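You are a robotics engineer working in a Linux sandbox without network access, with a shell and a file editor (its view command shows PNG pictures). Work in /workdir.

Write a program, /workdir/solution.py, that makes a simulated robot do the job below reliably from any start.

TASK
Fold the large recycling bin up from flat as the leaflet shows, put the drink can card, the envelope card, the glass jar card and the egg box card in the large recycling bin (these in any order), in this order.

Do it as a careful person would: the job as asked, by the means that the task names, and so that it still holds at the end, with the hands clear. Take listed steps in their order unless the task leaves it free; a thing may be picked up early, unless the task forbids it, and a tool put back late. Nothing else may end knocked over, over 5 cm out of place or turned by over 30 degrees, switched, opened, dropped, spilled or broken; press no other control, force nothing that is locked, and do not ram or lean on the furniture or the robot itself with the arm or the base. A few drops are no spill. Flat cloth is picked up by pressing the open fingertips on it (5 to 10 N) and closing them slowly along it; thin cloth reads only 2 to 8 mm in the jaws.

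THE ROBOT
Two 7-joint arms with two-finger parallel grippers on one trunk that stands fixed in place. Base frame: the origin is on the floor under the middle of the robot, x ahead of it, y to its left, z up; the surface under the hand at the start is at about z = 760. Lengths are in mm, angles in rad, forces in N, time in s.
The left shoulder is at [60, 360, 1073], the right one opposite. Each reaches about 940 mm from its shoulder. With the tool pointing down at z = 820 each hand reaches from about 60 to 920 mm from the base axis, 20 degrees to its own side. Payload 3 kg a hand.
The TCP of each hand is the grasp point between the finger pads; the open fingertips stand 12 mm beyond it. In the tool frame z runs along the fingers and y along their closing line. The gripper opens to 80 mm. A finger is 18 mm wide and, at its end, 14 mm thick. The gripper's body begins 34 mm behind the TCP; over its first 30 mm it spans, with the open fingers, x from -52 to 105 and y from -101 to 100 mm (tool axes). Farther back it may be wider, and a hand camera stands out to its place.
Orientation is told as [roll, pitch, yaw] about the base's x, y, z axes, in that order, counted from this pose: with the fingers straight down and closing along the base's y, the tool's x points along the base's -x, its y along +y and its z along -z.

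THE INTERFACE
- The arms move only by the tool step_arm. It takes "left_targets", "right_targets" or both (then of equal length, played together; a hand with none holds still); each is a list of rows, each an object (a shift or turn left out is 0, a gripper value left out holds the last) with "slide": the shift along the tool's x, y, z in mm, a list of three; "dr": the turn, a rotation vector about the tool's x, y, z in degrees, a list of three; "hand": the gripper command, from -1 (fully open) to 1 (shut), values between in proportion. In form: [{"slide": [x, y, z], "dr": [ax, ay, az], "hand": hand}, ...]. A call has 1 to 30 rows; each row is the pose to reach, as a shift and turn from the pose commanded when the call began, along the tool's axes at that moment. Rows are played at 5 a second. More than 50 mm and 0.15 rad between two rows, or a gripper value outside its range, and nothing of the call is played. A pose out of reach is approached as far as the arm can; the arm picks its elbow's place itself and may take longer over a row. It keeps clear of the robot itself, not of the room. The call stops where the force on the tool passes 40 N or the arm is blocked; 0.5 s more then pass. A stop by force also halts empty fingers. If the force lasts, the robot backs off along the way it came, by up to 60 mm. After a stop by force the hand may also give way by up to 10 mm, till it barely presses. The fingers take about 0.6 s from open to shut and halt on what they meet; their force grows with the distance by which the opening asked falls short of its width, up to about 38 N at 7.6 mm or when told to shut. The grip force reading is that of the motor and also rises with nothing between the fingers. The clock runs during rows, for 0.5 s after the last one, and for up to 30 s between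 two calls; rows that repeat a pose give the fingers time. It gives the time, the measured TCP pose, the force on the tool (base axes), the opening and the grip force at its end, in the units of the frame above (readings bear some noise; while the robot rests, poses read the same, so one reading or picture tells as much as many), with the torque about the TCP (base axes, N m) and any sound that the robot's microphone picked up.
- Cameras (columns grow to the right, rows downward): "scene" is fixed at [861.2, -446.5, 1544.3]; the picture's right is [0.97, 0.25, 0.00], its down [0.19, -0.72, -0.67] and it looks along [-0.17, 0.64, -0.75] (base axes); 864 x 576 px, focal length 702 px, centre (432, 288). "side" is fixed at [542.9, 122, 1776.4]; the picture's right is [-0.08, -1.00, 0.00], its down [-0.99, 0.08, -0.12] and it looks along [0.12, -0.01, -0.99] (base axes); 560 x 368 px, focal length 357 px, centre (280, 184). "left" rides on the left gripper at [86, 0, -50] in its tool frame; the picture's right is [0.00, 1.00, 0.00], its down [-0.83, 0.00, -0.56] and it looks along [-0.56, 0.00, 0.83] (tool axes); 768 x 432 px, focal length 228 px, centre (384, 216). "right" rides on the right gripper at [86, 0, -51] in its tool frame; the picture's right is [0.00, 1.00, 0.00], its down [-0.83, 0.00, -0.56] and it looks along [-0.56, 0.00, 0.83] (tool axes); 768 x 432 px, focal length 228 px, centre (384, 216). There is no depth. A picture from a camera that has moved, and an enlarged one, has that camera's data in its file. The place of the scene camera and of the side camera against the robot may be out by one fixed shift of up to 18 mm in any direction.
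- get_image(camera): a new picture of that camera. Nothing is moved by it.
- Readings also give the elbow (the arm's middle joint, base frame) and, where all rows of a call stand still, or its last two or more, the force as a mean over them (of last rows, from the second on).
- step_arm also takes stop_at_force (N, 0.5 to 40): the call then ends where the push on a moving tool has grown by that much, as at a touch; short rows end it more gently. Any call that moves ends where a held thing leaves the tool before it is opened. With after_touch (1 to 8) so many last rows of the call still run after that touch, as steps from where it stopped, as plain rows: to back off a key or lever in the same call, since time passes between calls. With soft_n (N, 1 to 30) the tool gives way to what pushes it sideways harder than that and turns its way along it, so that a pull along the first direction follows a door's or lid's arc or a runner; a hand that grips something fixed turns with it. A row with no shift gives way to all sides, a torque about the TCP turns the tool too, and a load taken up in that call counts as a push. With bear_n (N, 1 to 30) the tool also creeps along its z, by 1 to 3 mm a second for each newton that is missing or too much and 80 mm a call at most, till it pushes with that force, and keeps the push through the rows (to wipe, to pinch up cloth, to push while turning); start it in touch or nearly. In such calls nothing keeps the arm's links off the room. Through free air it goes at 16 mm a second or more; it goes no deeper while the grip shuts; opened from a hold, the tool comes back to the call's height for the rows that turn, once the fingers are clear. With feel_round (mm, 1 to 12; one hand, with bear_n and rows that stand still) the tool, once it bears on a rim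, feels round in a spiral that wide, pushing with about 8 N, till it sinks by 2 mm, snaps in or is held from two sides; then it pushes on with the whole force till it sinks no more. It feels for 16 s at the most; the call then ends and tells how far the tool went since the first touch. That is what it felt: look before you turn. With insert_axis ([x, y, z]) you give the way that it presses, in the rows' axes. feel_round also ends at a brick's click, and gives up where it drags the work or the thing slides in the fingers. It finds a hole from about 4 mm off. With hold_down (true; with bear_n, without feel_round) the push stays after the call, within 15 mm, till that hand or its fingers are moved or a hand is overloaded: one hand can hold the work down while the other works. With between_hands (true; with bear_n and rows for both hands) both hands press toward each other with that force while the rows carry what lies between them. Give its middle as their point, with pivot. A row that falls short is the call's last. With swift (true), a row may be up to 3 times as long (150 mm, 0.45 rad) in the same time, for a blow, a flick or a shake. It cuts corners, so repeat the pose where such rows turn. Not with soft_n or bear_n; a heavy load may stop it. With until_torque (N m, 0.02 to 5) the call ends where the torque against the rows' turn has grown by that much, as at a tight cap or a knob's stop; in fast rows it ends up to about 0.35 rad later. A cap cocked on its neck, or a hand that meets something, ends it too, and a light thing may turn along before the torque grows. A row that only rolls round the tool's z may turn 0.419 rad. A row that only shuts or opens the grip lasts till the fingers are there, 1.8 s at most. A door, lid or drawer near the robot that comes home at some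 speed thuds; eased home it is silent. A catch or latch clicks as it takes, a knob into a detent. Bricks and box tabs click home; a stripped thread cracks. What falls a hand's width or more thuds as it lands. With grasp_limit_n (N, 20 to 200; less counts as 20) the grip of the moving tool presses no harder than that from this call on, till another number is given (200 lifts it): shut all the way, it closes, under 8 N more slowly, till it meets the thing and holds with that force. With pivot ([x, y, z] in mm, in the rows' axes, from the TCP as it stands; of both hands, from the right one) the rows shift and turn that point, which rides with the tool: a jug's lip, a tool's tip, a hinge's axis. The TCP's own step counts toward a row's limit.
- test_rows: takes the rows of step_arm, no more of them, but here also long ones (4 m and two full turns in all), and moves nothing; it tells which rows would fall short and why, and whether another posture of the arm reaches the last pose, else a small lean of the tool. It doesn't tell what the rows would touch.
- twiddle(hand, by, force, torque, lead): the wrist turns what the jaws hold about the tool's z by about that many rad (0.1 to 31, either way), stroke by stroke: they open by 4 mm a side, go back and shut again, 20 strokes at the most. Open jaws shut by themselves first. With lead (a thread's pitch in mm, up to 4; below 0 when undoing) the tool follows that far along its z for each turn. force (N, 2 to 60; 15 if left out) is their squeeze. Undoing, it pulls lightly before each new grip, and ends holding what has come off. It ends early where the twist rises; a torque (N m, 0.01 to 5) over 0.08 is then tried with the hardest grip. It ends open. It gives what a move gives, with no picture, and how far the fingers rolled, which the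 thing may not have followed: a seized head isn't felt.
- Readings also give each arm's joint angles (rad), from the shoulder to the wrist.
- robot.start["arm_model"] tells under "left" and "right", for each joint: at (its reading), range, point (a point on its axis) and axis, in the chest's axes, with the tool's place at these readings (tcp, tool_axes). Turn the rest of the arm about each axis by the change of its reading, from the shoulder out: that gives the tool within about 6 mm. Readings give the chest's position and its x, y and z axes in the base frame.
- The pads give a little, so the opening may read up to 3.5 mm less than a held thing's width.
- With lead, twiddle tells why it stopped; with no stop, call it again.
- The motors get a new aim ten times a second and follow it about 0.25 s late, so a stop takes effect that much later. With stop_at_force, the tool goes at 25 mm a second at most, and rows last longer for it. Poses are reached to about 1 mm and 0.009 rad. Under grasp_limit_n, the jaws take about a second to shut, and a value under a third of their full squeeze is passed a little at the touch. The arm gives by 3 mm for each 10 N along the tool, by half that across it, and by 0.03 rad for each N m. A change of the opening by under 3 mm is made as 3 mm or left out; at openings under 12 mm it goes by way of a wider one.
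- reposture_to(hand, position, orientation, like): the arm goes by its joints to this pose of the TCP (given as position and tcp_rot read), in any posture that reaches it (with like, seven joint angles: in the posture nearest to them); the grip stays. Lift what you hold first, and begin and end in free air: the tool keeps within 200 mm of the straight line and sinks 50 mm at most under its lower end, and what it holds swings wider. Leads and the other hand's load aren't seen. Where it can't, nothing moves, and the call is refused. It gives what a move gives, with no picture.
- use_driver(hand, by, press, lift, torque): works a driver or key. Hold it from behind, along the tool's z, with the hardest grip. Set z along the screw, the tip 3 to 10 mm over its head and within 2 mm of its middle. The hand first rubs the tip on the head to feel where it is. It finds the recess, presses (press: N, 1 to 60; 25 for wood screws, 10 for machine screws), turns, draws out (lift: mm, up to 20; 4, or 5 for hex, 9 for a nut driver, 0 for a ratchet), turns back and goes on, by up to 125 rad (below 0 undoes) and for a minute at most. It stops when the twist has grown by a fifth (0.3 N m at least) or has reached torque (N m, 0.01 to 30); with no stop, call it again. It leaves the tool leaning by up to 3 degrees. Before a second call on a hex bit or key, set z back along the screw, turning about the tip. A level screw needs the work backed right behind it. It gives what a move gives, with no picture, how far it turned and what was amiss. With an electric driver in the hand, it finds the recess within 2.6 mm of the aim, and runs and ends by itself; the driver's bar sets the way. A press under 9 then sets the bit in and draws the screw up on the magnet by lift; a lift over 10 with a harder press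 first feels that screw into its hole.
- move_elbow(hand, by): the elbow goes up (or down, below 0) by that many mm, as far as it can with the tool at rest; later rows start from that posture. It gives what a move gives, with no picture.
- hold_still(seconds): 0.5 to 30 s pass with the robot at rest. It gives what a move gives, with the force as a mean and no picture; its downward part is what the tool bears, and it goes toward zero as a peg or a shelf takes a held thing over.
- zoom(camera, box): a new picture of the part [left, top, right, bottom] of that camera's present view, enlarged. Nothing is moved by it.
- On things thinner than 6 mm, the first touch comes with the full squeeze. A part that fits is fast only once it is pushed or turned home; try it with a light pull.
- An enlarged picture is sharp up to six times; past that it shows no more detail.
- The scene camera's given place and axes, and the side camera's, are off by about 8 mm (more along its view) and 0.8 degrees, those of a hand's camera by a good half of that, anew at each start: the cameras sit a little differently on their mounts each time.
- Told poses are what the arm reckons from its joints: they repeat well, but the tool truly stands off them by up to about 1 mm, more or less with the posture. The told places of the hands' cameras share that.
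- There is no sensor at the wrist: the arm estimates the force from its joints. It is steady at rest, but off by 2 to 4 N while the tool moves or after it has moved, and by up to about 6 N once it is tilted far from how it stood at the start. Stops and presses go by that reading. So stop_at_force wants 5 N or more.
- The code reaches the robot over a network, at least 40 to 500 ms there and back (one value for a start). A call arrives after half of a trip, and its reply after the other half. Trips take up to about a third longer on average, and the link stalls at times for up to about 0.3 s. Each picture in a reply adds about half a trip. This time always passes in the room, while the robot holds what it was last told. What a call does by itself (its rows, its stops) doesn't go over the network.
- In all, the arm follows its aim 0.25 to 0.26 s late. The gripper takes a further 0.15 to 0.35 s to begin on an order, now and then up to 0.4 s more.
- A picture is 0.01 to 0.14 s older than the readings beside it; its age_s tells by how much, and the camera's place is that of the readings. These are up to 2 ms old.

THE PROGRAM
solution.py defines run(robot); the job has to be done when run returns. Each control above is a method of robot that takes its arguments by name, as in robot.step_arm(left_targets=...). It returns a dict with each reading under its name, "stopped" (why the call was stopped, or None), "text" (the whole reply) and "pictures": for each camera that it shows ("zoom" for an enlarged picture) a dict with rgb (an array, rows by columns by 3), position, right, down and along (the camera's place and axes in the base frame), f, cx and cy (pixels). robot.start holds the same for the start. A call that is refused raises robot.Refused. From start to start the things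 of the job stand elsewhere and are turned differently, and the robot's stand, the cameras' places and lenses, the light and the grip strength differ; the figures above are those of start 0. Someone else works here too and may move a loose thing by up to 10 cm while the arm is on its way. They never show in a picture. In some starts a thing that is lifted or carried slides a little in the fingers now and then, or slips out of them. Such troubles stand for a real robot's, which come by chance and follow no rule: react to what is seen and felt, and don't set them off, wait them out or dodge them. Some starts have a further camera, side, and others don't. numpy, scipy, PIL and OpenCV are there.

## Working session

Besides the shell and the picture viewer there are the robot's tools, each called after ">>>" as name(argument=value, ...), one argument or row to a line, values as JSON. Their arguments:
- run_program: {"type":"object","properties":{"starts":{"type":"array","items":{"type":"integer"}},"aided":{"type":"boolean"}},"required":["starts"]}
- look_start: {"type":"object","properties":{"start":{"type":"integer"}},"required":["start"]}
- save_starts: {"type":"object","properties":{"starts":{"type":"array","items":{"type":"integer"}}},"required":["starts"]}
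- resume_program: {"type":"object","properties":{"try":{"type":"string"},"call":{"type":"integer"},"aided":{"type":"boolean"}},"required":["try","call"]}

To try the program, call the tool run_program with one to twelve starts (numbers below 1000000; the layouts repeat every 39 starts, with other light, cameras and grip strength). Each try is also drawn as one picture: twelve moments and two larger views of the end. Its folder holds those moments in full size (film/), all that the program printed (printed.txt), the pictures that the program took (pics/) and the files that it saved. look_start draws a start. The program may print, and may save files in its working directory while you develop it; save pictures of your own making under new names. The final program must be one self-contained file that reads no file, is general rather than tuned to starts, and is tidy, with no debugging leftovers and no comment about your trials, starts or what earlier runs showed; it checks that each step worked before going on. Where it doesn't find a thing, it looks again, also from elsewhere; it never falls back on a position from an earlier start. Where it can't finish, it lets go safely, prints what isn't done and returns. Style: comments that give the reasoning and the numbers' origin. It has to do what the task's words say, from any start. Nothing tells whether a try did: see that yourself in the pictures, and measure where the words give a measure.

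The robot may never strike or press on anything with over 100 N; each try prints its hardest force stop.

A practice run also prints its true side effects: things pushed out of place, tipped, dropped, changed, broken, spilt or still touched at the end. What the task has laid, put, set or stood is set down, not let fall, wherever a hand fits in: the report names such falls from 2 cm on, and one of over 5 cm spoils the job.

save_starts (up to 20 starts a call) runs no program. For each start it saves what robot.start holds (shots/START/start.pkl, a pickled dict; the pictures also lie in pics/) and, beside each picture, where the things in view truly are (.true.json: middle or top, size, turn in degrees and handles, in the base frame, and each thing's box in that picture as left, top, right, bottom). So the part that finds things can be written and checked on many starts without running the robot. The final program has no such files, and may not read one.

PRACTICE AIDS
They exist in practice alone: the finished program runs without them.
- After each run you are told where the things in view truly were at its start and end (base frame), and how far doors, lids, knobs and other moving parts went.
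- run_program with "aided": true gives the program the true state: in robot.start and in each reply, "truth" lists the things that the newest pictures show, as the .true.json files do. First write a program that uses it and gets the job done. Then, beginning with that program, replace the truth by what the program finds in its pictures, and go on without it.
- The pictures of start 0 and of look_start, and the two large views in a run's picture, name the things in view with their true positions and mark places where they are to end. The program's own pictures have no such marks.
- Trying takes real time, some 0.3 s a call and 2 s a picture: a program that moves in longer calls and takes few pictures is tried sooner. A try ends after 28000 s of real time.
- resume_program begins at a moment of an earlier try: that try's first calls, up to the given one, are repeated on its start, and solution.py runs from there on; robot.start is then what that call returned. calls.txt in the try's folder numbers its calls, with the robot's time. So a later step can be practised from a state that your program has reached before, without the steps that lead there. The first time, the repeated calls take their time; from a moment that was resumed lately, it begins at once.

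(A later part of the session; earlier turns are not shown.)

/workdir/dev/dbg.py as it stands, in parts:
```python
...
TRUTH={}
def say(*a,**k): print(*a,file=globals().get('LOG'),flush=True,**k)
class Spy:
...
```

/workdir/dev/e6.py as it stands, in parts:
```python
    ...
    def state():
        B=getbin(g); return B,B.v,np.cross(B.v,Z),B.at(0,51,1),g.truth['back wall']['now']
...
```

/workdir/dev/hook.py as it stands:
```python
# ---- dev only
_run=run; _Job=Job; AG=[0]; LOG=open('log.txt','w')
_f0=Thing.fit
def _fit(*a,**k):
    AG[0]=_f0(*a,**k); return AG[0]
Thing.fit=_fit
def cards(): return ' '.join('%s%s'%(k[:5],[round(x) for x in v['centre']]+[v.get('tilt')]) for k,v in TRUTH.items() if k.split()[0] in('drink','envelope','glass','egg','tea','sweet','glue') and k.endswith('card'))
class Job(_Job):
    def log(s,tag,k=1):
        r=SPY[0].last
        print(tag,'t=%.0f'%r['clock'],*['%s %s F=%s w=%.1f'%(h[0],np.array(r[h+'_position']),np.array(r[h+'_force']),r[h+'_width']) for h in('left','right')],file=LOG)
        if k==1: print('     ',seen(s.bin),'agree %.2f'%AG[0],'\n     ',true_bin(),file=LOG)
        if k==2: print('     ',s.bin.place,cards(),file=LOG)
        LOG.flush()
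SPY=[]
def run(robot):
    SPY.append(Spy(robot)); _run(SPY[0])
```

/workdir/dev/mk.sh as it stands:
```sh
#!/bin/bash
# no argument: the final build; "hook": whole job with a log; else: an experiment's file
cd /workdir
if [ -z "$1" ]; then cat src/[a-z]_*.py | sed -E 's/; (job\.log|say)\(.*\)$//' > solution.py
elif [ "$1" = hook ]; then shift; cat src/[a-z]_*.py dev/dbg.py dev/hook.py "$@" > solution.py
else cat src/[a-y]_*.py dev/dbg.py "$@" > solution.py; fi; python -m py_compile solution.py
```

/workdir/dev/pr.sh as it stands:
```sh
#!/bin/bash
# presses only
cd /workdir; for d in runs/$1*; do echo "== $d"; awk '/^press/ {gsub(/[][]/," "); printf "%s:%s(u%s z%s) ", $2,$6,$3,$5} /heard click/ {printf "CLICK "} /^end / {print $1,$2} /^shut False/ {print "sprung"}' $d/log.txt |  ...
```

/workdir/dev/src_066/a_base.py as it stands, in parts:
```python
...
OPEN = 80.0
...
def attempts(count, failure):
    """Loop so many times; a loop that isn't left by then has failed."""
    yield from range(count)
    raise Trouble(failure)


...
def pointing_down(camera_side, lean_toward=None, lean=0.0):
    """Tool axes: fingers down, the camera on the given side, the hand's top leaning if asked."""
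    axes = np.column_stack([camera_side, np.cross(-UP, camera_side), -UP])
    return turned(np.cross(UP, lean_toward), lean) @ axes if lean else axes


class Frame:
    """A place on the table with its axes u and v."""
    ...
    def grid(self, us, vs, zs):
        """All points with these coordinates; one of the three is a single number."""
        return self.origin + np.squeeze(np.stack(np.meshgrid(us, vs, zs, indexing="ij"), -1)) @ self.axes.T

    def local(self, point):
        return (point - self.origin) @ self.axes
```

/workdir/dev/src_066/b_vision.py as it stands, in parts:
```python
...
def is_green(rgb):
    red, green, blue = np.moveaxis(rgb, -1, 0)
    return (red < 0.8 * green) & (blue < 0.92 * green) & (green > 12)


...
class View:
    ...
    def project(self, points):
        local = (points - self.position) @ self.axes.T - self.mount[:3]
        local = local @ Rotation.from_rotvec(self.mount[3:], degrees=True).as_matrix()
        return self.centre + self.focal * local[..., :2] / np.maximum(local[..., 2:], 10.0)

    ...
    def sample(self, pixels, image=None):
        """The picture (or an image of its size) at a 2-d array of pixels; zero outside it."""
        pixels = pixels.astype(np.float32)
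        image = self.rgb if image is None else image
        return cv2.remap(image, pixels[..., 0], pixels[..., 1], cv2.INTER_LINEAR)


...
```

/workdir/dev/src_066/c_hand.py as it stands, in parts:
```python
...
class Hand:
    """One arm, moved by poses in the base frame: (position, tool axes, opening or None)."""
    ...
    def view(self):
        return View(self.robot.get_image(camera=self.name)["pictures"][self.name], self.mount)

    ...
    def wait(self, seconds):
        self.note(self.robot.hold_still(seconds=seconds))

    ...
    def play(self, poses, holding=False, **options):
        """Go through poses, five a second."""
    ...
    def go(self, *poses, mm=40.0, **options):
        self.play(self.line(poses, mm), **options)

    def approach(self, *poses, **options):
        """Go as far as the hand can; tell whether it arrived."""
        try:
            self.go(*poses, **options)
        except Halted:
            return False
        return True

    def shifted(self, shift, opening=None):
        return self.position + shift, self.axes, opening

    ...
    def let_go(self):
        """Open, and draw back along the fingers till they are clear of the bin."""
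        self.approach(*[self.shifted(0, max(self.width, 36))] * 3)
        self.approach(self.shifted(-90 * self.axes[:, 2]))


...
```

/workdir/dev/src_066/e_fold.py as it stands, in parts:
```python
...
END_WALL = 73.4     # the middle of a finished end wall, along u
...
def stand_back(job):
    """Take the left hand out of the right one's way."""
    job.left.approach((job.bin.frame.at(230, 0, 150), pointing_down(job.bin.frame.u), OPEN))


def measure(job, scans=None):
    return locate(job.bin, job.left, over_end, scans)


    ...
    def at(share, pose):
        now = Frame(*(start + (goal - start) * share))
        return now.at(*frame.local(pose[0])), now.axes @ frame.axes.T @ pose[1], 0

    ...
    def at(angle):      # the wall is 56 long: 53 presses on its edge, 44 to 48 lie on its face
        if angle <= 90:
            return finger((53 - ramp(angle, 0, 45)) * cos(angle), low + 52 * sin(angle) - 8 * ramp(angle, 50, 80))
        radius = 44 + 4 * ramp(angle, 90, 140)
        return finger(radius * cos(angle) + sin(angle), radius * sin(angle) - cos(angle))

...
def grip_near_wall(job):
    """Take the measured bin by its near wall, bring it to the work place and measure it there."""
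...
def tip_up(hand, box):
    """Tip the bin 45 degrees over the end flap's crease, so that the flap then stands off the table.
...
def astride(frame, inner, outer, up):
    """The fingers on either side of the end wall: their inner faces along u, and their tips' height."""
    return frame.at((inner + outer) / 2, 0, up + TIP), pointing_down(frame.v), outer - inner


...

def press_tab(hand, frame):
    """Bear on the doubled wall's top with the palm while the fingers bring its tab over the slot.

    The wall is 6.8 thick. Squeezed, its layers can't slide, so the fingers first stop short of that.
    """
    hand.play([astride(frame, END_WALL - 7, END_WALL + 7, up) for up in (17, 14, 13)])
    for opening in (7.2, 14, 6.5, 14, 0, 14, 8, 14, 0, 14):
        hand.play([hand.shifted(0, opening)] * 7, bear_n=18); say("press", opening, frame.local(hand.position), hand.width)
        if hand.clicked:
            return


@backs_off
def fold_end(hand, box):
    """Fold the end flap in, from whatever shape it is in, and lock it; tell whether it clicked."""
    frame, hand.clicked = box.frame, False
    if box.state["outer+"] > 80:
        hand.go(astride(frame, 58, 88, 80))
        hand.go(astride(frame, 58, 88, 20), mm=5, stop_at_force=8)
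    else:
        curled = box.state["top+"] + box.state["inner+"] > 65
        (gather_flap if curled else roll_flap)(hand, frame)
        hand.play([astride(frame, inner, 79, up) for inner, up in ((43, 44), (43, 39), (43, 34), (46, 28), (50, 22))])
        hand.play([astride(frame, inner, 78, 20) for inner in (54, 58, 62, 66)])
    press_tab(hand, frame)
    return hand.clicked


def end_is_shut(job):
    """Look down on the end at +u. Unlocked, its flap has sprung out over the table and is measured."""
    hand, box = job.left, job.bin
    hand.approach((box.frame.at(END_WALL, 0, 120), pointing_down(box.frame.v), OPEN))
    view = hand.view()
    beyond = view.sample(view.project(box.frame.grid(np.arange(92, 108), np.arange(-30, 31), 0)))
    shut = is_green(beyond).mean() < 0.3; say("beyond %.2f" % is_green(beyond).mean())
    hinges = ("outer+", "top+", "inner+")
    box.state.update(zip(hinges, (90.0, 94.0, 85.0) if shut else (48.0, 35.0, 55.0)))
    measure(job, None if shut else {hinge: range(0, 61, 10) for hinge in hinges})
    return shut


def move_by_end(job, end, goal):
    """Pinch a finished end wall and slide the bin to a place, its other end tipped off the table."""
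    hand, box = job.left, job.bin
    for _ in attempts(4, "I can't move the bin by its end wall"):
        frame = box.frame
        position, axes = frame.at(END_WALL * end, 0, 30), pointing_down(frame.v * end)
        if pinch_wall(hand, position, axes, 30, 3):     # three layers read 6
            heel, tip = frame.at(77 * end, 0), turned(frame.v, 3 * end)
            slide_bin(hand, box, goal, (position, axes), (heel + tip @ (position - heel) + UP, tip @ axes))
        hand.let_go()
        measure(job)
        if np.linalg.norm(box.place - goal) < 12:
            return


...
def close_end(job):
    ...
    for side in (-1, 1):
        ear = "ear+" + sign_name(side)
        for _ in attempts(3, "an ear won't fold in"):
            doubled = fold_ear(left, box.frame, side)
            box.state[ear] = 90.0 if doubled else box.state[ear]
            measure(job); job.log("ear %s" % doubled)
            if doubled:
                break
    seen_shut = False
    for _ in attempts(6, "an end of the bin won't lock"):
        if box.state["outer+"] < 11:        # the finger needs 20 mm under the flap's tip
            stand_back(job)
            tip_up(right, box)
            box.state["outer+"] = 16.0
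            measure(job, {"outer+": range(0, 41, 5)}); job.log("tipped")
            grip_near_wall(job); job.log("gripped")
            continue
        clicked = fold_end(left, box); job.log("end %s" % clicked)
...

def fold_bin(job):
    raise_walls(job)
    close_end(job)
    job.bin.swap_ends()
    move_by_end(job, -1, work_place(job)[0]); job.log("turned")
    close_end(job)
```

```bash
cd /workdir; cat > dev/e41.py <<'E'
FR=(569.5,269.6,88.4); VAR='A'
def run(robot):
    robot=Spy(robot); rd=dict(robot.start); L=Hand(robot,'left',rd); R=Hand(robot,'right',rd)
    frame=Frame(*FR)
    def sq(opening, up): return astride(frame,END_WALL - opening / 2, END_WALL + opening / 2, up)
    def tell(tag):
        L.view(); h={k:v['now'] for k,v in TRUTH.items() if 'now' in v}
        print(tag,frame.local(L.position),'F',np.array(rd['left_force'])@frame.axes,'w %.1f'%L.width,'g',rd['left_gripper_force'],[h.get(s+k) for s in('right ','left ') for k in('outer wall','wall top','inner wall') if h.get(s+k,0)>20])
    tell('start')
    if VAR=='A':
        L.play([sq(12,17)]*2+[sq(7.2,17)]*6); tell('7.2 free')
        L.play([sq(7.2,up) for up in (15,14,13)]); tell('down')
        for o in (7.2,14,0,14):
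            L.play([L.shifted(0,o)]*7,bear_n=18); tell('bear %.1f'%o)
            if L.clicked: break
    if VAR=='B':
        L.play([sq(12,16)]*2+[sq(0,16)]*4); tell('0 free')
        for o in (0,14,0,14):
            L.play([L.shifted(0,o)]*7,bear_n=18); tell('bear %.1f'%o)
            if L.clicked: break
E
dev/mk.sh dev/e41.py
```

```text
(no output)
```

>>> resume_program(
  try="068_start3902",
  call=90,
  aided=true,
)

```text
start 3902: the program ran to its end; ended at 185 s after 8 calls; force stops 0; side effects: big bin front is still touched; big bin left side is still touched; big bin left inner is still touched; big bin left roll is still touched; picture: runs/069_start3902/film.png
truly, at the start (base frame, mm): large recycling bin middle [665.0, 274.0, 761.0], turned -113.0 degrees; drink can card middle [735.0, -119.0, 786.0], turned 140.0 degrees; large recycling bin top [669.0, 273.0, 762.0], turned -113.0 degrees; envelope card middle [665.0, -60.0, 786.0], turned 140.0 degrees; glass jar card middle [681.0, -147.0, 786.0], turned 140.0 degrees; egg box card middle [611.0, -88.0, 786.0], turned 140.0 degrees; glue tube card middle [646.0, -118.0, 786.0], turned 140.0 degrees; large recycling bin right front ear middle [556.0, 217.0, 761.0], turned to -0.0 degrees (shut 90.0, open 0.0); sweet wrapper card middle [630.0, -30.0, 786.0], turned 140.0 degrees; large recycling bin right wall top middle [612.0, 150.0, 761.0], turned to -0.0 degrees (shut 90.0, open 0.0); large recycling bin right inner wall middle [600.0, 122.0, 761.0], turned to -0.0 degrees (shut 90.0, open 0.0); large recycling bin right outer wall middle [624.0, 178.0, 761.0], turned to 0.0 degrees (shut 90.0, open 0.0); card holder middle [664.0, -96.0, 769.0], turned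 140.0 degrees; large recycling bin front wall middle [592.0, 306.0, 761.0], turned to -0.0 degrees (shut 90.0, open 0.0); tea bag card middle [700.0, -90.0, 786.0], turned 140.0 degrees; large recycling bin right back ear middle [699.0, 156.0, 761.0], turned to -0.0 degrees (shut 90.0, open 0.0)
truly, at the end (base frame, mm): large recycling bin middle [569.0, 270.0, 761.0], turned -92.0 degrees; drink can card middle [735.0, -119.0, 786.0], turned 140.0 degrees; large recycling bin top [573.0, 270.0, 762.0], turned -92.0 degrees; envelope card middle [665.0, -60.0, 786.0], turned 140.0 degrees; glass jar card middle [681.0, -147.0, 786.0], turned 140.0 degrees; egg box card middle [611.0, -88.0, 786.0], turned 140.0 degrees; large recycling bin left outer wall middle [572.0, 346.0, 790.0], turned to 90.2 degrees (shut 90.0, open 0.0); large recycling bin left inner wall middle [572.0, 341.0, 790.0], turned to 87.5 degrees (shut 90.0, open 0.0); large recycling bin left back ear middle [601.0, 343.0, 788.0], turned to 89.7 degrees (shut 90.0, open 0.0); large recycling bin left front ear middle [543.0, 344.0, 788.0], turned to 90.0 degrees (shut 90.0, open 0.0); large recycling bin left wall top middle [572.0, 343.0, 818.0], turned to 92.1 degrees (shut 90.0, open 0.0); large recycling bin right front ear middle [510.0, 177.0, 788.0], turned to -12.3 degrees (shut 90.0, open 0.0); large recycling bin front wall middle [518.0, 272.0, 790.0], turned to 89.9 degrees (shut 90.0, open 0.0); large recycling bin right outer wall middle [566.0, 166.0, 762.0], turned to 0.5 degrees (shut 90.0, open 0.0); large recycling bin back wall middle [621.0, 268.0, 790.0], turned to 88.1 degrees (shut 90.0, open 0.0); large recycling bin right wall top middle [565.0, 135.0, 762.0], turned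 to -0.7 degrees (shut 90.0, open 0.0)
truly, parts that move: large recycling bin right front ear turns from 90 (shut) to 0 (open) degrees: -0 at the start, -27.5 to 0.3 on the way, -12.3 at the end; large recycling bin right wall top turns from 90 (shut) to 0 (open) degrees: -0 at the start, -0.9 to -0 on the way, -0.7 at the end; large recycling bin right inner wall turns from 90 (shut) to 0 (open) degrees: -0 at the start, -0 to 1.1 on the way, 0.6 at the end; large recycling bin right outer wall turns from 90 (shut) to 0 (open) degrees: 0 at the start, -0.1 to 0.7 on the way, 0.5 at the end; large recycling bin front wall turns from 90 (shut) to 0 (open) degrees: -0 at the start, -0 to 153.6 on the way, 89.9 at the end; large recycling bin right back ear turns from 90 (shut) to 0 (open) degrees: -0 at the start, -32.1 to 1.4 on the way, -14.2 at the end; large recycling bin left front ear turns from 90 (shut) to 0 (open) degrees: -0 at the start, -27.5 to 172.1 on the way, 90 at the end; large recycling bin back wall turns from 90 (shut) to 0 (open) degrees: -0 at the start, -0 to 154.8 on the way, 88.1 at the end
start [72.3 -0.3 32.1] F [-0.8 -0.5  0.8] w 12.7 g 4.9 [89.2, 81.7, 89.5]
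  [STOP t=180 stopped in row 5 (left hand): the held thing left the tool; the commanded pose i]
7.2 free [73.9  0.4 29. ] F [2.2 1.  0.4] w 6.9 g 0.9 [89.8, 82.8, 97.0]
down [73.4 -0.3 26.6] F [ 1.4 -0.4  0.9] w 7.0 g 0.6 [90.1, 85.6, 94.3]
  [heard click t=185]
bear 7.2 [73.3 -1.  24.5] F [ 3.8  3.5 17.5] w 7.3 g 1.9 [90.2, 92.1, 87.5]
```

```bash
cd /workdir; sed -i '1s/.*/FR=(559.6,248.2,91.6); VAR="A"/' dev/e41.py; dev/mk.sh dev/e41.py
```

```text
(no output)
```

>>> resume_program(
  try="068_start3904",
  call=136,
  aided=true,
)

```text
start 3904: the program ran to its end; ended at 281 s after 8 calls; force stops 0; side effects: big bin back is still touched; big bin right side is still touched; big bin right inner is still touched; big bin right roll is still touched; picture: runs/070_start3904/film.png
truly, at the start (base frame, mm): large recycling bin middle [620.0, 141.0, 761.0], turned 146.0 degrees; drink can card middle [576.0, -172.0, 786.0], turned -61.0 degrees; large recycling bin top [618.0, 138.0, 762.0], turned 146.0 degrees; envelope card middle [620.0, -253.0, 786.0], turned -61.0 degrees; glass jar card middle [636.0, -165.0, 786.0], turned -61.0 degrees; egg box card middle [680.0, -246.0, 786.0], turned -61.0 degrees; tea bag card middle [598.0, -212.0, 786.0], turned -61.0 degrees; large recycling bin right front ear middle [583.0, 259.0, 761.0], turned to -0.0 degrees (shut 90.0, open 0.0); large recycling bin front wall middle [664.0, 208.0, 761.0], turned to -0.0 degrees (shut 90.0, open 0.0); sweet wrapper card middle [642.0, -293.0, 786.0], turned -61.0 degrees; large recycling bin right outer wall middle [533.0, 199.0, 761.0], turned to -0.0 degrees (shut 90.0, open 0.0); card holder middle [634.0, -219.0, 769.0], turned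 -61.0 degrees; glue tube card middle [658.0, -206.0, 786.0], turned -61.0 degrees; large recycling bin right wall top middle [507.0, 216.0, 761.0], turned to 0.0 degrees (shut 90.0, open 0.0); large recycling bin right inner wall middle [482.0, 233.0, 761.0], turned to 0.0 degrees (shut 90.0, open 0.0); large recycling bin left front ear middle [743.0, 153.0, 761.0], turned to 0.0 degrees (shut 90.0, open 0.0)
truly, at the end (base frame, mm): large recycling bin middle [559.0, 248.0, 761.0], turned 91.0 degrees; drink can card middle [576.0, -172.0, 786.0], turned -61.0 degrees; large recycling bin top [555.0, 248.0, 762.0], turned 91.0 degrees; envelope card middle [620.0, -253.0, 786.0], turned -61.0 degrees; glass jar card middle [636.0, -165.0, 786.0], turned -61.0 degrees; egg box card middle [680.0, -246.0, 786.0], turned -61.0 degrees; large recycling bin right outer wall middle [557.0, 324.0, 790.0], turned to 89.8 degrees (shut 90.0, open 0.0); large recycling bin right inner wall middle [557.0, 319.0, 790.0], turned to 88.1 degrees (shut 90.0, open 0.0); large recycling bin right front ear middle [587.0, 323.0, 788.0], turned to 89.7 degrees (shut 90.0, open 0.0); large recycling bin right back ear middle [528.0, 321.0, 788.0], turned to 89.7 degrees (shut 90.0, open 0.0); large recycling bin right wall top middle [557.0, 322.0, 818.0], turned to 91.2 degrees (shut 90.0, open 0.0); large recycling bin left back ear middle [505.0, 152.0, 788.0], turned to -13.9 degrees (shut 90.0, open 0.0); large recycling bin back wall middle [508.0, 247.0, 790.0], turned to 89.5 degrees (shut 90.0, open 0.0); large recycling bin left outer wall middle [562.0, 144.0, 761.0], turned to 0.5 degrees (shut 90.0, open 0.0); large recycling bin front wall middle [611.0, 250.0, 790.0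], turned to 88.2 degrees (shut 90.0, open 0.0); large recycling bin left wall top middle [562.0, 113.0, 762.0], turned to 0.1 degrees (shut 90.0, open 0.0)
truly, parts that move: large recycling bin right front ear turns from 90 (shut) to 0 (open) degrees: -0 at the start, -28.3 to 172 on the way, 89.7 at the end; large recycling bin front wall turns from 90 (shut) to 0 (open) degrees: -0 at the start, -0 to 153.9 on the way, 88.2 at the end; large recycling bin right outer wall turns from 90 (shut) to 0 (open) degrees: -0 at the start, -0 to 90.4 on the way, 89.8 at the end; large recycling bin right wall top turns from 90 (shut) to 0 (open) degrees: 0 at the start, 0 to 102.9 on the way, 91.2 at the end; large recycling bin right inner wall turns from 90 (shut) to 0 (open) degrees: 0 at the start, 0 to 103.1 on the way, 88.1 at the end; large recycling bin left front ear turns from 90 (shut) to 0 (open) degrees: 0 at the start, -28.3 to 1.3 on the way, -12.1 at the end; large recycling bin right back ear turns from 90 (shut) to 0 (open) degrees: -0 at the start, -29.9 to 172 on the way, 89.7 at the end; large recycling bin back wall turns from 90 (shut) to 0 (open) degrees: -0 at the start, -0 to 154.2 on the way, 89.5 at the end
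start [71.5 -0.8 31.6] F [-1.4  1.   4.4] w 12.7 g 4.0 [89.2, 82.0, 89.1]
  [STOP t=275 stopped in row 4 (left hand): the held thing left the tool; the commanded pose i]
7.2 free [73.5 -0.6 29.4] F [-0.3  0.8  1.1] w 7.3 g 1.3 [89.9, 83.3, 96.3]
down [73.4  0.3 25.4] F [0.1 0.1 2.6] w 7.3 g 0.7 [89.8, 85.9, 93.6]
  [heard click t=280]
bear 7.2 [73.4 -0.4 24.3] F [ 2.4  4.5 17.2] w 7.3 g 1.5 [89.8, 91.2, 88.1]
```

```bash
cd /workdir; python - <<'E'
p='src/e_fold.py'; s=open(p).read()
a=s.index("def press_tab"); b=s.index("def move_by_end")
new='''def press_tab(hand, frame):
    """Bring the tab over its slot with the fingers, then bear on the wall's top with the palm.

    In this order, since a loaded tab sticks on the floor. The wall is 6.8 thick; squeezed, its
    layers can't slide, so the fingers stop just short of that.
    """
    def closing(opening, up):
        return astride(frame, END_WALL - opening / 2, END_WALL + opening / 2, up)

    for gap in (7.2, 6.6, 7.8):
        hand.play([closing(12, 17)] * 2 + [closing(gap, 17)] * 6)
        hand.play([closing(gap, up) for up in (15, 14, 13)])
        for opening in (gap, 14, 0, 14):
            hand.play([hand.shifted(0, opening)] * 7, bear_n=18); say("press", opening, frame.local(hand.position), hand.width)
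            if hand.clicked:
                return


@backs_off
def fold_end(hand, box):
    """Fold the end flap in, from whatever shape it is in, and press it home."""
    frame = box.frame
    if box.state["outer+"] > 80:
        hand.go(astride(frame, 58, 88, 80))
        hand.go(astride(frame, 58, 88, 20), mm=5, stop_at_force=8)
    else:
        curled = box.state["top+"] + box.state["inner+"] > 65
        (gather_flap if curled else roll_flap)(hand, frame)
        hand.play([astride(frame, inner, 79, up) for inner, up in ((43, 44), (43, 39), (43, 34), (46, 28), (50, 22))])
        hand.play([astride(frame, inner, 78, 20) for inner in (54, 58, 62, 66)])
    press_tab(hand, frame)


def end_is_shut(job):
    """Look down on the end at +u. Unlocked, its flap has sprung out over the table and is measured."""
    hand, box = job.left, job.bin
    hand.approach((box.frame.at(END_WALL, 0, 120), pointing_down(box.frame.v), OPEN))
    view = hand.view()
    beyond = view.sample(view.project(box.frame.grid(np.arange(92, 108), np.arange(-30, 31), 0)))
    shut = is_green(beyond).mean() < 0.3; say("beyond %.2f" % is_green(beyond).mean())
    hinges = ("outer+", "top+", "inner+")
    box.state.update(zip(hinges, (90.0, 94.0, 85.0) if shut else (48.0, 35.0, 55.0)))
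    if not shut:
        measure(job, {hinge: range(0, 61, 10) for hinge in hinges})
    return shut


'''
s=s[:a]+new+s[b:]
a=s.index("    seen_shut = False\n"); b=s.index("def fold_bin")
new='''    for _ in attempts(7, "an end of the bin won't lock"):
        if box.state["outer+"] < 11:        # the finger needs 20 mm under the flap's tip
            stand_back(job)
            tip_up(right, box)
            box.state["outer+"] = 16.0
            measure(job, {"outer+": range(0, 41, 5)}); job.log("tipped")
            grip_near_wall(job); job.log("gripped")
            continue
        left.clicked = False
        fold_end(left, box); job.log("end %s" % left.clicked)
        left.let_go()
        if not left.clicked:
            left.wait(8)        # friction may hold an unlocked flap for some seconds
        if not end_is_shut(job):
            grip_near_wall(job); job.log("sprung")
        elif left.clicked:
            right.let_go()
            right.approach(right.shifted(-150 * box.frame.u))
            return


'''
s=s[:a]+new+s[b:]
open(p,'w').write(s)
E
sed -i 's/\/^shut False\//\/^sprung\//' dev/pr.sh; dev/mk.sh hook
```

```text
(no output)
```

>>> run_program(
  starts=[7804,7815,7816,7819,7820,7821,7823,7826,7827,7828,7830,7831],
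)

```text
start 7804: the program ran to its end; ended at 510 s after 263 calls; force stops 0; side effects: none; picture: runs/071_start7804/film.png
truly, at the start (base frame, mm): large recycling bin middle [620.0, 141.0, 761.0], turned 146.0 degrees; drink can card middle [576.0, -172.0, 786.0], turned -61.0 degrees; large recycling bin top [618.0, 138.0, 762.0], turned 146.0 degrees; envelope card middle [620.0, -253.0, 786.0], turned -61.0 degrees; glass jar card middle [636.0, -165.0, 786.0], turned -61.0 degrees; egg box card middle [680.0, -246.0, 786.0], turned -61.0 degrees; sweet wrapper card middle [642.0, -293.0, 786.0], turned -61.0 degrees; tea bag card middle [598.0, -212.0, 786.0], turned -61.0 degrees; glue tube card middle [658.0, -206.0, 786.0], turned -61.0 degrees; card holder middle [634.0, -219.0, 769.0], turned -61.0 degrees; large recycling bin back wall middle [576.0, 75.0, 761.0], turned to -0.0 degrees (shut 90.0, open 0.0); large recycling bin right back ear middle [497.0, 130.0, 761.0], turned to -0.0 degrees (shut 90.0, open 0.0); large recycling bin right outer wall middle [533.0, 199.0, 761.0], turned to -0.0 degrees (shut 90.0, open 0.0); large recycling bin right wall top middle [507.0, 216.0, 761.0], turned to 0.0 degrees (shut 90.0, open 0.0); large recycling bin left back ear middle [656.0, 24.0, 761.0], turned to 0.0 degrees (shut 90.0, open 0.0); large recycling bin front wall middle [664.0, 208.0, 761.0], turned to -0.0 degrees (shut 90.0, open 0.0)
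truly, at the end (base frame, mm): 
truly, parts that move: large recycling bin back wall turns from 90 (shut) to 0 (open) degrees: -0 at the start, -0 to 153.8 on the way, 90.3 at the end; large recycling bin right back ear turns from 90 (shut) to 0 (open) degrees: -0 at the start, -28.2 to 172.1 on the way, 89.4 at the end; large recycling bin right outer wall turns from 90 (shut) to 0 (open) degrees: -0 at the start, -0 to 90.4 on the way, 89.5 at the end; large recycling bin right wall top turns from 90 (shut) to 0 (open) degrees: 0 at the start, -0.1 to 103.6 on the way, 90.9 at the end; large recycling bin left back ear turns from 90 (shut) to 0 (open) degrees: 0 at the start, -28.2 to 172.1 on the way, 89.4 at the end; large recycling bin front wall turns from 90 (shut) to 0 (open) degrees: -0 at the start, -0 to 154.4 on the way, 90.2 at the end; large recycling bin right inner wall turns from 90 (shut) to 0 (open) degrees: 0 at the start, -0.1 to 92.4 on the way, 88.4 at the end; large recycling bin right front ear turns from 90 (shut) to 0 (open) degrees: -0 at the start, -30.4 to 172.1 on the way, 89.4 at the end

start 7815: the program ran to its end; ended at 556 s after 251 calls; force stops 0; side effects: none; picture: runs/071_start7815/film.png
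truly, at the start (base frame, mm): large recycling bin middle [738.0, 172.0, 762.0], turned 120.0 degrees; drink can card middle [637.0, -140.0, 786.0], turned -80.0 degrees; large recycling bin top [735.0, 170.0, 763.0], turned 120.0 degrees; envelope card middle [654.0, -230.0, 786.0], turned -80.0 degrees; glass jar card middle [697.0, -152.0, 786.0], turned -80.0 degrees; egg box card middle [713.0, -243.0, 786.0], turned -80.0 degrees; sweet wrapper card middle [662.0, -275.0, 786.0], turned -80.0 degrees; tea bag card middle [646.0, -185.0, 786.0], turned -80.0 degrees; glue tube card middle [705.0, -198.0, 786.0], turned -80.0 degrees; card holder middle [677.0, -203.0, 769.0], turned -80.0 degrees; large recycling bin right back ear middle [622.0, 215.0, 761.0], turned to 0.1 degrees (shut 90.0, open 0.0); large recycling bin right inner wall middle [654.0, 314.0, 762.0], turned to 0.0 degrees (shut 90.0, open 0.0); large recycling bin right wall top middle [669.0, 288.0, 762.0], turned to 0.0 degrees (shut 90.0, open 0.0); large recycling bin back wall middle [669.0, 131.0, 762.0], turned to 0.1 degrees (shut 90.0, open 0.0); large recycling bin right outer wall middle [685.0, 262.0, 762.0], turned to -0.0 degrees (shut 90.0, open 0.0); apple core card middle [900.0, -150.0, 762.0], turned -82.0 degrees
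truly, at the end (base frame, mm): large recycling bin middle [597.0, 167.0, 761.0], turned -90.0 degrees; drink can card middle [616.0, 194.0, 763.0], turned 0.0 degrees; large recycling bin top [601.0, 167.0, 762.0], turned -90.0 degrees; envelope card middle [616.0, 140.0, 763.0], turned 1.0 degrees; glass jar card middle [580.0, 194.0, 763.0], turned 0.0 degrees; egg box card middle [580.0, 141.0, 763.0], turned 0.0 degrees; large recycling bin left wall top middle [597.0, 241.0, 818.0], turned to 91.1 degrees (shut 90.0, open 0.0); large recycling bin left front ear middle [568.0, 240.0, 788.0], turned to 89.4 degrees (shut 90.0, open 0.0); large recycling bin left outer wall middle [597.0, 243.0, 790.0], turned to 89.5 degrees (shut 90.0, open 0.0); large recycling bin left inner wall middle [597.0, 238.0, 790.0], turned to 88.1 degrees (shut 90.0, open 0.0)
truly, parts that move: large recycling bin right back ear turns from 90 (shut) to 0 (open) degrees: 0.1 at the start, -31.2 to 172 on the way, 89.4 at the end; large recycling bin right inner wall turns from 90 (shut) to 0 (open) degrees: 0 at the start, 0 to 106.2 on the way, 86.9 at the end; large recycling bin right wall top turns from 90 (shut) to 0 (open) degrees: 0 at the start, 0 to 103.8 on the way, 92.4 at the end; large recycling bin back wall turns from 90 (shut) to 0 (open) degrees: 0.1 at the start, 0.1 to 154.5 on the way, 89.4 at the end; large recycling bin right outer wall turns from 90 (shut) to 0 (open) degrees: -0 at the start, -0 to 90.5 on the way, 89.5 at the end; large recycling bin right front ear turns from 90 (shut) to 0 (open) degrees: -0 at the start, -27.5 to 172 on the way, 89.4 at the end; large recycling bin left back ear turns from 90 (shut) to 0 (open) degrees: -0 at the start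, -31.2 to 172 on the way, 89.4 at the end; large recycling bin left outer wall turns from 90 (shut) to 0 (open) degrees: -0 at the start, -0.1 to 90.4 on the way, 89.5 at the end

start 7816: the program ran to its end; ended at 597 s after 305 calls; force stops 0; side effects: none; picture: runs/071_start7816/film.png
truly, at the start (base frame, mm): large recycling bin middle [722.0, 261.0, 761.0], turned -29.0 degrees; drink can card middle [680.0, 17.0, 786.0], turned -100.0 degrees; large recycling bin top [724.0, 264.0, 762.0], turned -29.0 degrees; envelope card middle [664.0, -74.0, 786.0], turned -100.0 degrees; glass jar card middle [731.0, -16.0, 786.0], turned -100.0 degrees; egg box card middle [716.0, -106.0, 786.0], turned -100.0 degrees; sweet wrapper card middle [657.0, -119.0, 786.0], turned -100.0 degrees; tea bag card middle [672.0, -29.0, 786.0], turned -100.0 degrees; glue tube card middle [723.0, -61.0, 786.0], turned -100.0 degrees; card holder middle [696.0, -56.0, 769.0], turned -100.0 degrees; large recycling bin left front ear middle [600.0, 240.0, 761.0], turned to -0.0 degrees (shut 90.0, open 0.0); large recycling bin left inner wall middle [577.0, 342.0, 761.0], turned to 0.0 degrees (shut 90.0, open 0.0); large recycling bin left wall top middle [604.0, 327.0, 761.0], turned to -0.0 degrees (shut 90.0, open 0.0); large recycling bin left outer wall middle [630.0, 312.0, 761.0], turned to -0.0 degrees (shut 90.0, open 0.0); large recycling bin front wall middle [683.0, 191.0, 761.0], turned to -0.0 degrees (shut 90.0, open 0.0); large recycling bin left back ear middle [676.0, 375.0, 761.0], turned to -0.0 degrees (shut 90.0, open 0.0)
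truly, at the end (base frame, mm): large recycling bin middle [642.0, 144.0, 761.0], turned 90.0 degrees; drink can card middle [661.0, 172.0, 763.0], turned 0.0 degrees; large recycling bin top [638.0, 144.0, 762.0], turned 90.0 degrees; envelope card middle [660.0, 116.0, 763.0], turned 0.0 degrees; glass jar card middle [622.0, 171.0, 763.0], turned 0.0 degrees; egg box card middle [624.0, 118.0, 763.0], turned -1.0 degrees
truly, parts that move: large recycling bin left front ear turns from 90 (shut) to 0 (open) degrees: -0 at the start, -27.5 to 172.1 on the way, 89.4 at the end; large recycling bin left inner wall turns from 90 (shut) to 0 (open) degrees: 0 at the start, -0.1 to 106.1 on the way, 87.1 at the end; large recycling bin left wall top turns from 90 (shut) to 0 (open) degrees: -0 at the start, -0.1 to 103.5 on the way, 92.2 at the end; large recycling bin left outer wall turns from 90 (shut) to 0 (open) degrees: -0 at the start, -0 to 90.4 on the way, 89.5 at the end; large recycling bin front wall turns from 90 (shut) to 0 (open) degrees: -0 at the start, -0 to 153.6 on the way, 90.1 at the end; large recycling bin left back ear turns from 90 (shut) to 0 (open) degrees: -0 at the start, -27.5 to 172.1 on the way, 89.4 at the end; large recycling bin back wall turns from 90 (shut) to 0 (open) degrees: -0 at the start, -0 to 153.5 on the way, 90.1 at the end; large recycling bin right front ear turns from 90 (shut) to 0 (open) degrees: 0 at the start, -27.5 to 172.1 on the way, 89.4 at the end

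start 7819: the program ran to its end; ended at 483 s after 237 calls; force stops 0; side effects: none; picture: runs/071_start7819/film.png
truly, at the start (base frame, mm): large recycling bin middle [723.0, 225.0, 761.0], turned -86.0 degrees; drink can card middle [750.0, 8.0, 786.0], turned -156.0 degrees; large recycling bin top [727.0, 226.0, 762.0], turned -86.0 degrees; envelope card middle [666.0, -29.0, 786.0], turned -156.0 degrees; glass jar card middle [752.0, -53.0, 786.0], turned -156.0 degrees; egg box card middle [667.0, -89.0, 786.0], turned -156.0 degrees; large recycling bin left front ear middle [638.0, 315.0, 761.0], turned to -0.0 degrees (shut 90.0, open 0.0); sweet wrapper card middle [624.0, -47.0, 786.0], turned -156.0 degrees; large recycling bin front wall middle [643.0, 219.0, 761.0], turned to -0.0 degrees (shut 90.0, open 0.0); large recycling bin left outer wall middle [714.0, 330.0, 761.0], turned to 0.0 degrees (shut 90.0, open 0.0); large recycling bin left wall top middle [712.0, 360.0, 761.0], turned to -0.0 degrees (shut 90.0, open 0.0); glue tube card middle [709.0, -71.0, 786.0], turned -156.0 degrees; large recycling bin left inner wall middle [710.0, 390.0, 761.0], turned to -0.0 degrees (shut 90.0, open 0.0); card holder middle [698.0, -45.0, 769.0], turned -156.0 degrees; tea bag card middle [708.0, -10.0, 786.0], turned -156.0 degrees; large recycling bin right front ear middle [652.0, 124.0, 761.0], turned to -0.0 degrees (shut 90.0, open 0.0)
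truly, at the end (base frame, mm): large recycling bin middle [598.0, 173.0, 761.0], turned 90.0 degrees; drink can card middle [615.0, 199.0, 763.0], turned 0.0 degrees; large recycling bin top [594.0, 172.0, 762.0], turned 90.0 degrees; envelope card middle [615.0, 143.0, 763.0], turned 0.0 degrees; glass jar card middle [580.0, 197.0, 763.0], turned 0.0 degrees; egg box card middle [578.0, 143.0, 763.0], turned 0.0 degrees; large recycling bin right wall top middle [597.0, 246.0, 818.0], turned to 90.7 degrees (shut 90.0, open 0.0); large recycling bin right back ear middle [568.0, 246.0, 788.0], turned to 89.4 degrees (shut 90.0, open 0.0); large recycling bin right outer wall middle [597.0, 249.0, 790.0], turned to 89.5 degrees (shut 90.0, open 0.0); large recycling bin right inner wall middle [597.0, 243.0, 790.0], turned to 88.6 degrees (shut 90.0, open 0.0)
truly, parts that move: large recycling bin left front ear turns from 90 (shut) to 0 (open) degrees: -0 at the start, -27.5 to 172 on the way, 89.4 at the end; large recycling bin front wall turns from 90 (shut) to 0 (open) degrees: -0 at the start, -0 to 153.4 on the way, 89.9 at the end; large recycling bin left outer wall turns from 90 (shut) to 0 (open) degrees: 0 at the start, 0 to 90.4 on the way, 89.5 at the end; large recycling bin left wall top turns from 90 (shut) to 0 (open) degrees: -0 at the start, -0.1 to 103.6 on the way, 90.7 at the end; large recycling bin left inner wall turns from 90 (shut) to 0 (open) degrees: -0 at the start, -0 to 91.4 on the way, 88.6 at the end; large recycling bin right front ear turns from 90 (shut) to 0 (open) degrees: -0 at the start, -27.5 to 172 on the way, 89.4 at the end; large recycling bin left back ear turns from 90 (shut) to 0 (open) degrees: 0 at the start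, -27.5 to 172 on the way, 89.4 at the end; large recycling bin back wall turns from 90 (shut) to 0 (open) degrees: -0 at the start, -0 to 153.5 on the way, 90.2 at the end

start 7820: the program ran to its end; ended at 538 s after 254 calls; force stops 0; side effects: none; picture: runs/071_start7820/film.png
truly, at the start (base frame, mm): large recycling bin middle [670.0, 137.0, 761.0], turned -148.0 degrees; drink can card middle [539.0, -198.0, 786.0], turned -13.0 degrees; large recycling bin top [672.0, 133.0, 762.0], turned -148.0 degrees; envelope card middle [629.0, -220.0, 786.0], turned -13.0 degrees; glass jar card middle [575.0, -149.0, 786.0], turned -13.0 degrees; egg box card middle [664.0, -170.0, 786.0], turned -13.0 degrees; large recycling bin right front ear middle [548.0, 151.0, 761.0], turned to 0.2 degrees (shut 90.0, open 0.0); large recycling bin front wall middle [628.0, 204.0, 761.0], turned to 0.1 degrees (shut 90.0, open 0.0); large recycling bin right outer wall middle [582.0, 81.0, 761.0], turned to 0.7 degrees (shut 90.0, open 0.0); large recycling bin left front ear middle [709.0, 253.0, 762.0], turned to -0.0 degrees (shut 90.0, open 0.0); tea bag card middle [584.0, -209.0, 786.0], turned -13.0 degrees; large recycling bin right wall top middle [556.0, 64.0, 761.0], turned to -0.1 degrees (shut 90.0, open 0.0); large recycling bin right inner wall middle [530.0, 48.0, 762.0], turned to -0.1 degrees (shut 90.0, open 0.0); large recycling bin left outer wall middle [758.0, 192.0, 762.0], turned to 0.7 degrees (shut 90.0, open 0.0); glue tube card middle [619.0, -160.0, 786.0], turned -13.0 degrees; card holder middle [613.0, -187.0, 769.0], turned -13.0 degrees
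truly, at the end (base frame, mm): 
truly, parts that move: large recycling bin right front ear turns from 90 (shut) to 0 (open) degrees: 0.2 at the start, -28 to 172 on the way, 89.4 at the end; large recycling bin front wall turns from 90 (shut) to 0 (open) degrees: 0.1 at the start, 0.1 to 153.8 on the way, 89.4 at the end; large recycling bin right outer wall turns from 90 (shut) to 0 (open) degrees: 0.7 at the start, -0.1 to 90.5 on the way, 89.5 at the end; large recycling bin left front ear turns from 90 (shut) to 0 (open) degrees: -0 at the start, -28 to 172 on the way, 89.4 at the end; large recycling bin right wall top turns from 90 (shut) to 0 (open) degrees: -0.1 at the start, -1 to 103.5 on the way, 91.1 at the end; large recycling bin right inner wall turns from 90 (shut) to 0 (open) degrees: -0.1 at the start, -0.1 to 97 on the way, 88.1 at the end; large recycling bin left outer wall turns from 90 (shut) to 0 (open) degrees: 0.7 at the start, 0 to 90.4 on the way, 89.5 at the end; large recycling bin right back ear turns from 90 (shut) to 0 (open) degrees: 0.2 at the start, -28.1 to 172 on the way, 89.4 at the end

start 7821: the program ran to its end; ended at 480 s after 260 calls; force stops 0; side effects: none; picture: runs/071_start7821/film.png
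truly, at the start (base frame, mm): large recycling bin middle [589.0, 225.0, 762.0], turned -4.0 degrees; drink can card middle [443.0, -205.0, 786.0], turned -12.0 degrees; large recycling bin top [589.0, 229.0, 763.0], turned -4.0 degrees; envelope card middle [533.0, -224.0, 786.0], turned -12.0 degrees; glass jar card middle [477.0, -155.0, 786.0], turned -12.0 degrees; egg box card middle [567.0, -174.0, 786.0], turned -12.0 degrees; glue tube card middle [522.0, -165.0, 786.0], turned -12.0 degrees; tea bag card middle [488.0, -215.0, 786.0], turned -12.0 degrees; sweet wrapper card middle [578.0, -233.0, 786.0], turned -12.0 degrees; card holder middle [516.0, -192.0, 769.0], turned -12.0 degrees; large recycling bin back wall middle [594.0, 304.0, 762.0], turned to -0.0 degrees (shut 90.0, open 0.0); large recycling bin left back ear middle [499.0, 309.0, 761.0], turned to 0.1 degrees (shut 90.0, open 0.0); large recycling bin left outer wall middle [485.0, 231.0, 761.0], turned to 0.3 degrees (shut 90.0, open 0.0); large recycling bin left wall top middle [454.0, 233.0, 761.0], turned to 0.1 degrees (shut 90.0, open 0.0); large recycling bin right back ear middle [689.0, 296.0, 763.0], turned to -0.0 degrees (shut 90.0, open 0.0); large recycling bin left inner wall middle [424.0, 235.0, 761.0], turned to 0.1 degrees (shut 90.0, open 0.0)
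truly, at the end (base frame, mm): large recycling bin middle [514.0, 233.0, 761.0], turned 90.0 degrees; drink can card middle [530.0, 261.0, 763.0], turned 0.0 degrees; large recycling bin top [510.0, 233.0, 762.0], turned 90.0 degrees; envelope card middle [531.0, 206.0, 763.0], turned 0.0 degrees; glass jar card middle [495.0, 261.0, 763.0], turned 0.0 degrees; egg box card middle [496.0, 205.0, 763.0], turned 0.0 degrees; large recycling bin right wall top middle [513.0, 307.0, 818.0], turned to 91.7 degrees (shut 90.0, open 0.0); large recycling bin right back ear middle [485.0, 307.0, 788.0], turned to 89.4 degrees (shut 90.0, open 0.0); large recycling bin right outer wall middle [513.0, 309.0, 790.0], turned to 89.5 degrees (shut 90.0, open 0.0); large recycling bin right inner wall middle [513.0, 304.0, 790.0], turned to 87.5 degrees (shut 90.0, open 0.0); large recycling bin right front ear middle [542.0, 307.0, 788.0], turned to 89.4 degrees (shut 90.0, open 0.0); large recycling bin back wall middle [463.0, 233.0, 790.0], turned to 90.0 degrees (shut 90.0, open 0.0); tea bag card middle [488.0, -214.0, 786.0], turned -12.0 degrees; large recycling bin front wall middle [565.0, 234.0, 790.0], turned to 90.3 degrees (shut 90.0, open 0.0); sweet wrapper card middle [578.0, -233.0, 786.0], turned -12.0 degrees; large recycling bin left wall top middle [515.0, 159.0, 818.0], turned to 91.2 degrees (shut 90.0, open 0.0)
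truly, parts that move: large recycling bin back wall turns from 90 (shut) to 0 (open) degrees: -0 at the start, -0 to 154.5 on the way, 90 at the end; large recycling bin left back ear turns from 90 (shut) to 0 (open) degrees: 0.1 at the start, -31.1 to 172.1 on the way, 89.4 at the end; large recycling bin left outer wall turns from 90 (shut) to 0 (open) degrees: 0.3 at the start, 0 to 90.4 on the way, 89.5 at the end; large recycling bin left wall top turns from 90 (shut) to 0 (open) degrees: 0.1 at the start, -0.2 to 103.6 on the way, 91.2 at the end; large recycling bin right back ear turns from 90 (shut) to 0 (open) degrees: -0 at the start, -31.2 to 172.1 on the way, 89.4 at the end; large recycling bin left inner wall turns from 90 (shut) to 0 (open) degrees: 0.1 at the start, -0.2 to 104.7 on the way, 88.1 at the end; large recycling bin left front ear turns from 90 (shut) to 0 (open) degrees: 0 at the start, -29.1 to 172.1 on the way, 89.4 at the end; large recycling bin front wall turns from 90 (shut) to 0 (open) degrees: -0 at the start, -0 to 154.1 on the way, 90.3 at the end

start 7823: the program ran to its end; ended at 412 s after 232 calls; force stops 0; side effects: none; picture: runs/071_start7823/film.png
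truly, at the start (base frame, mm): large recycling bin middle [584.0, 58.0, 761.0], turned -68.0 degrees; drink can card middle [628.0, -173.0, 786.0], turned -103.0 degrees; large recycling bin top [588.0, 59.0, 762.0], turned -68.0 degrees; envelope card middle [607.0, -263.0, 786.0], turned -103.0 degrees; glass jar card middle [678.0, -209.0, 786.0], turned -103.0 degrees; egg box card middle [657.0, -298.0, 786.0], turned -103.0 degrees; sweet wrapper card middle [597.0, -308.0, 786.0], turned -103.0 degrees; large recycling bin left back ear middle [620.0, 176.0, 761.0], turned to 0.0 degrees (shut 90.0, open 0.0); tea bag card middle [618.0, -218.0, 786.0], turned -103.0 degrees; large recycling bin back wall middle [658.0, 88.0, 761.0], turned to -0.0 degrees (shut 90.0, open 0.0); large recycling bin left outer wall middle [545.0, 154.0, 761.0], turned to 0.0 degrees (shut 90.0, open 0.0); large recycling bin left wall top middle [533.0, 183.0, 761.0], turned to -0.0 degrees (shut 90.0, open 0.0); large recycling bin left inner wall middle [521.0, 211.0, 761.0], turned to -0.0 degrees (shut 90.0, open 0.0); card holder middle [640.0, -247.0, 769.0], turned -103.0 degrees; glue tube card middle [667.0, -253.0, 786.0], turned -103.0 degrees; banana peel card middle [795.0, 125.0, 762.0], turned -59.0 degrees
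truly, at the end (base frame, mm): large recycling bin middle [568.0, 194.0, 761.0], turned 90.0 degrees; drink can card middle [588.0, 220.0, 763.0], turned 0.0 degrees; large recycling bin top [564.0, 194.0, 762.0], turned 90.0 degrees; envelope card middle [587.0, 167.0, 763.0], turned 0.0 degrees; glass jar card middle [551.0, 221.0, 763.0], turned 0.0 degrees; egg box card middle [550.0, 165.0, 763.0], turned 0.0 degrees; large recycling bin right wall top middle [568.0, 268.0, 818.0], turned to 91.3 degrees (shut 90.0, open 0.0); large recycling bin right back ear middle [540.0, 268.0, 788.0], turned to 89.4 degrees (shut 90.0, open 0.0); sweet wrapper card middle [597.0, -308.0, 786.0], turned -103.0 degrees; large recycling bin right outer wall middle [568.0, 270.0, 790.0], turned to 89.5 degrees (shut 90.0, open 0.0); large recycling bin right inner wall middle [568.0, 265.0, 790.0], turned to 88.0 degrees (shut 90.0, open 0.0); large recycling bin right front ear middle [597.0, 267.0, 788.0], turned to 89.4 degrees (shut 90.0, open 0.0); large recycling bin back wall middle [517.0, 194.0, 790.0], turned to 89.9 degrees (shut 90.0, open 0.0)
truly, parts that move: large recycling bin left back ear turns from 90 (shut) to 0 (open) degrees: 0 at the start, -30.2 to 172.1 on the way, 89.4 at the end; large recycling bin back wall turns from 90 (shut) to 0 (open) degrees: -0 at the start, -0 to 154.3 on the way, 89.9 at the end; large recycling bin left outer wall turns from 90 (shut) to 0 (open) degrees: 0 at the start, 0 to 90.4 on the way, 89.5 at the end; large recycling bin left wall top turns from 90 (shut) to 0 (open) degrees: -0 at the start, -0 to 103.7 on the way, 92.3 at the end; large recycling bin left inner wall turns from 90 (shut) to 0 (open) degrees: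 -0 at the start, -0 to 97.3 on the way, 86.9 at the end; large recycling bin left front ear turns from 90 (shut) to 0 (open) degrees: -0 at the start, -32.3 to 172.1 on the way, 89.4 at the end; large recycling bin right front ear turns from 90 (shut) to 0 (open) degrees: -0 at the start, -32.3 to 172.1 on the way, 89.4 at the end; large recycling bin front wall turns from 90 (shut) to 0 (open) degrees: -0 at the start, -0 to 154.8 on the way, 90.2 at the end

start 7826: the program ran to its end; ended at 431 s after 241 calls; force stops 0; side effects: none; picture: runs/071_start7826/film.png
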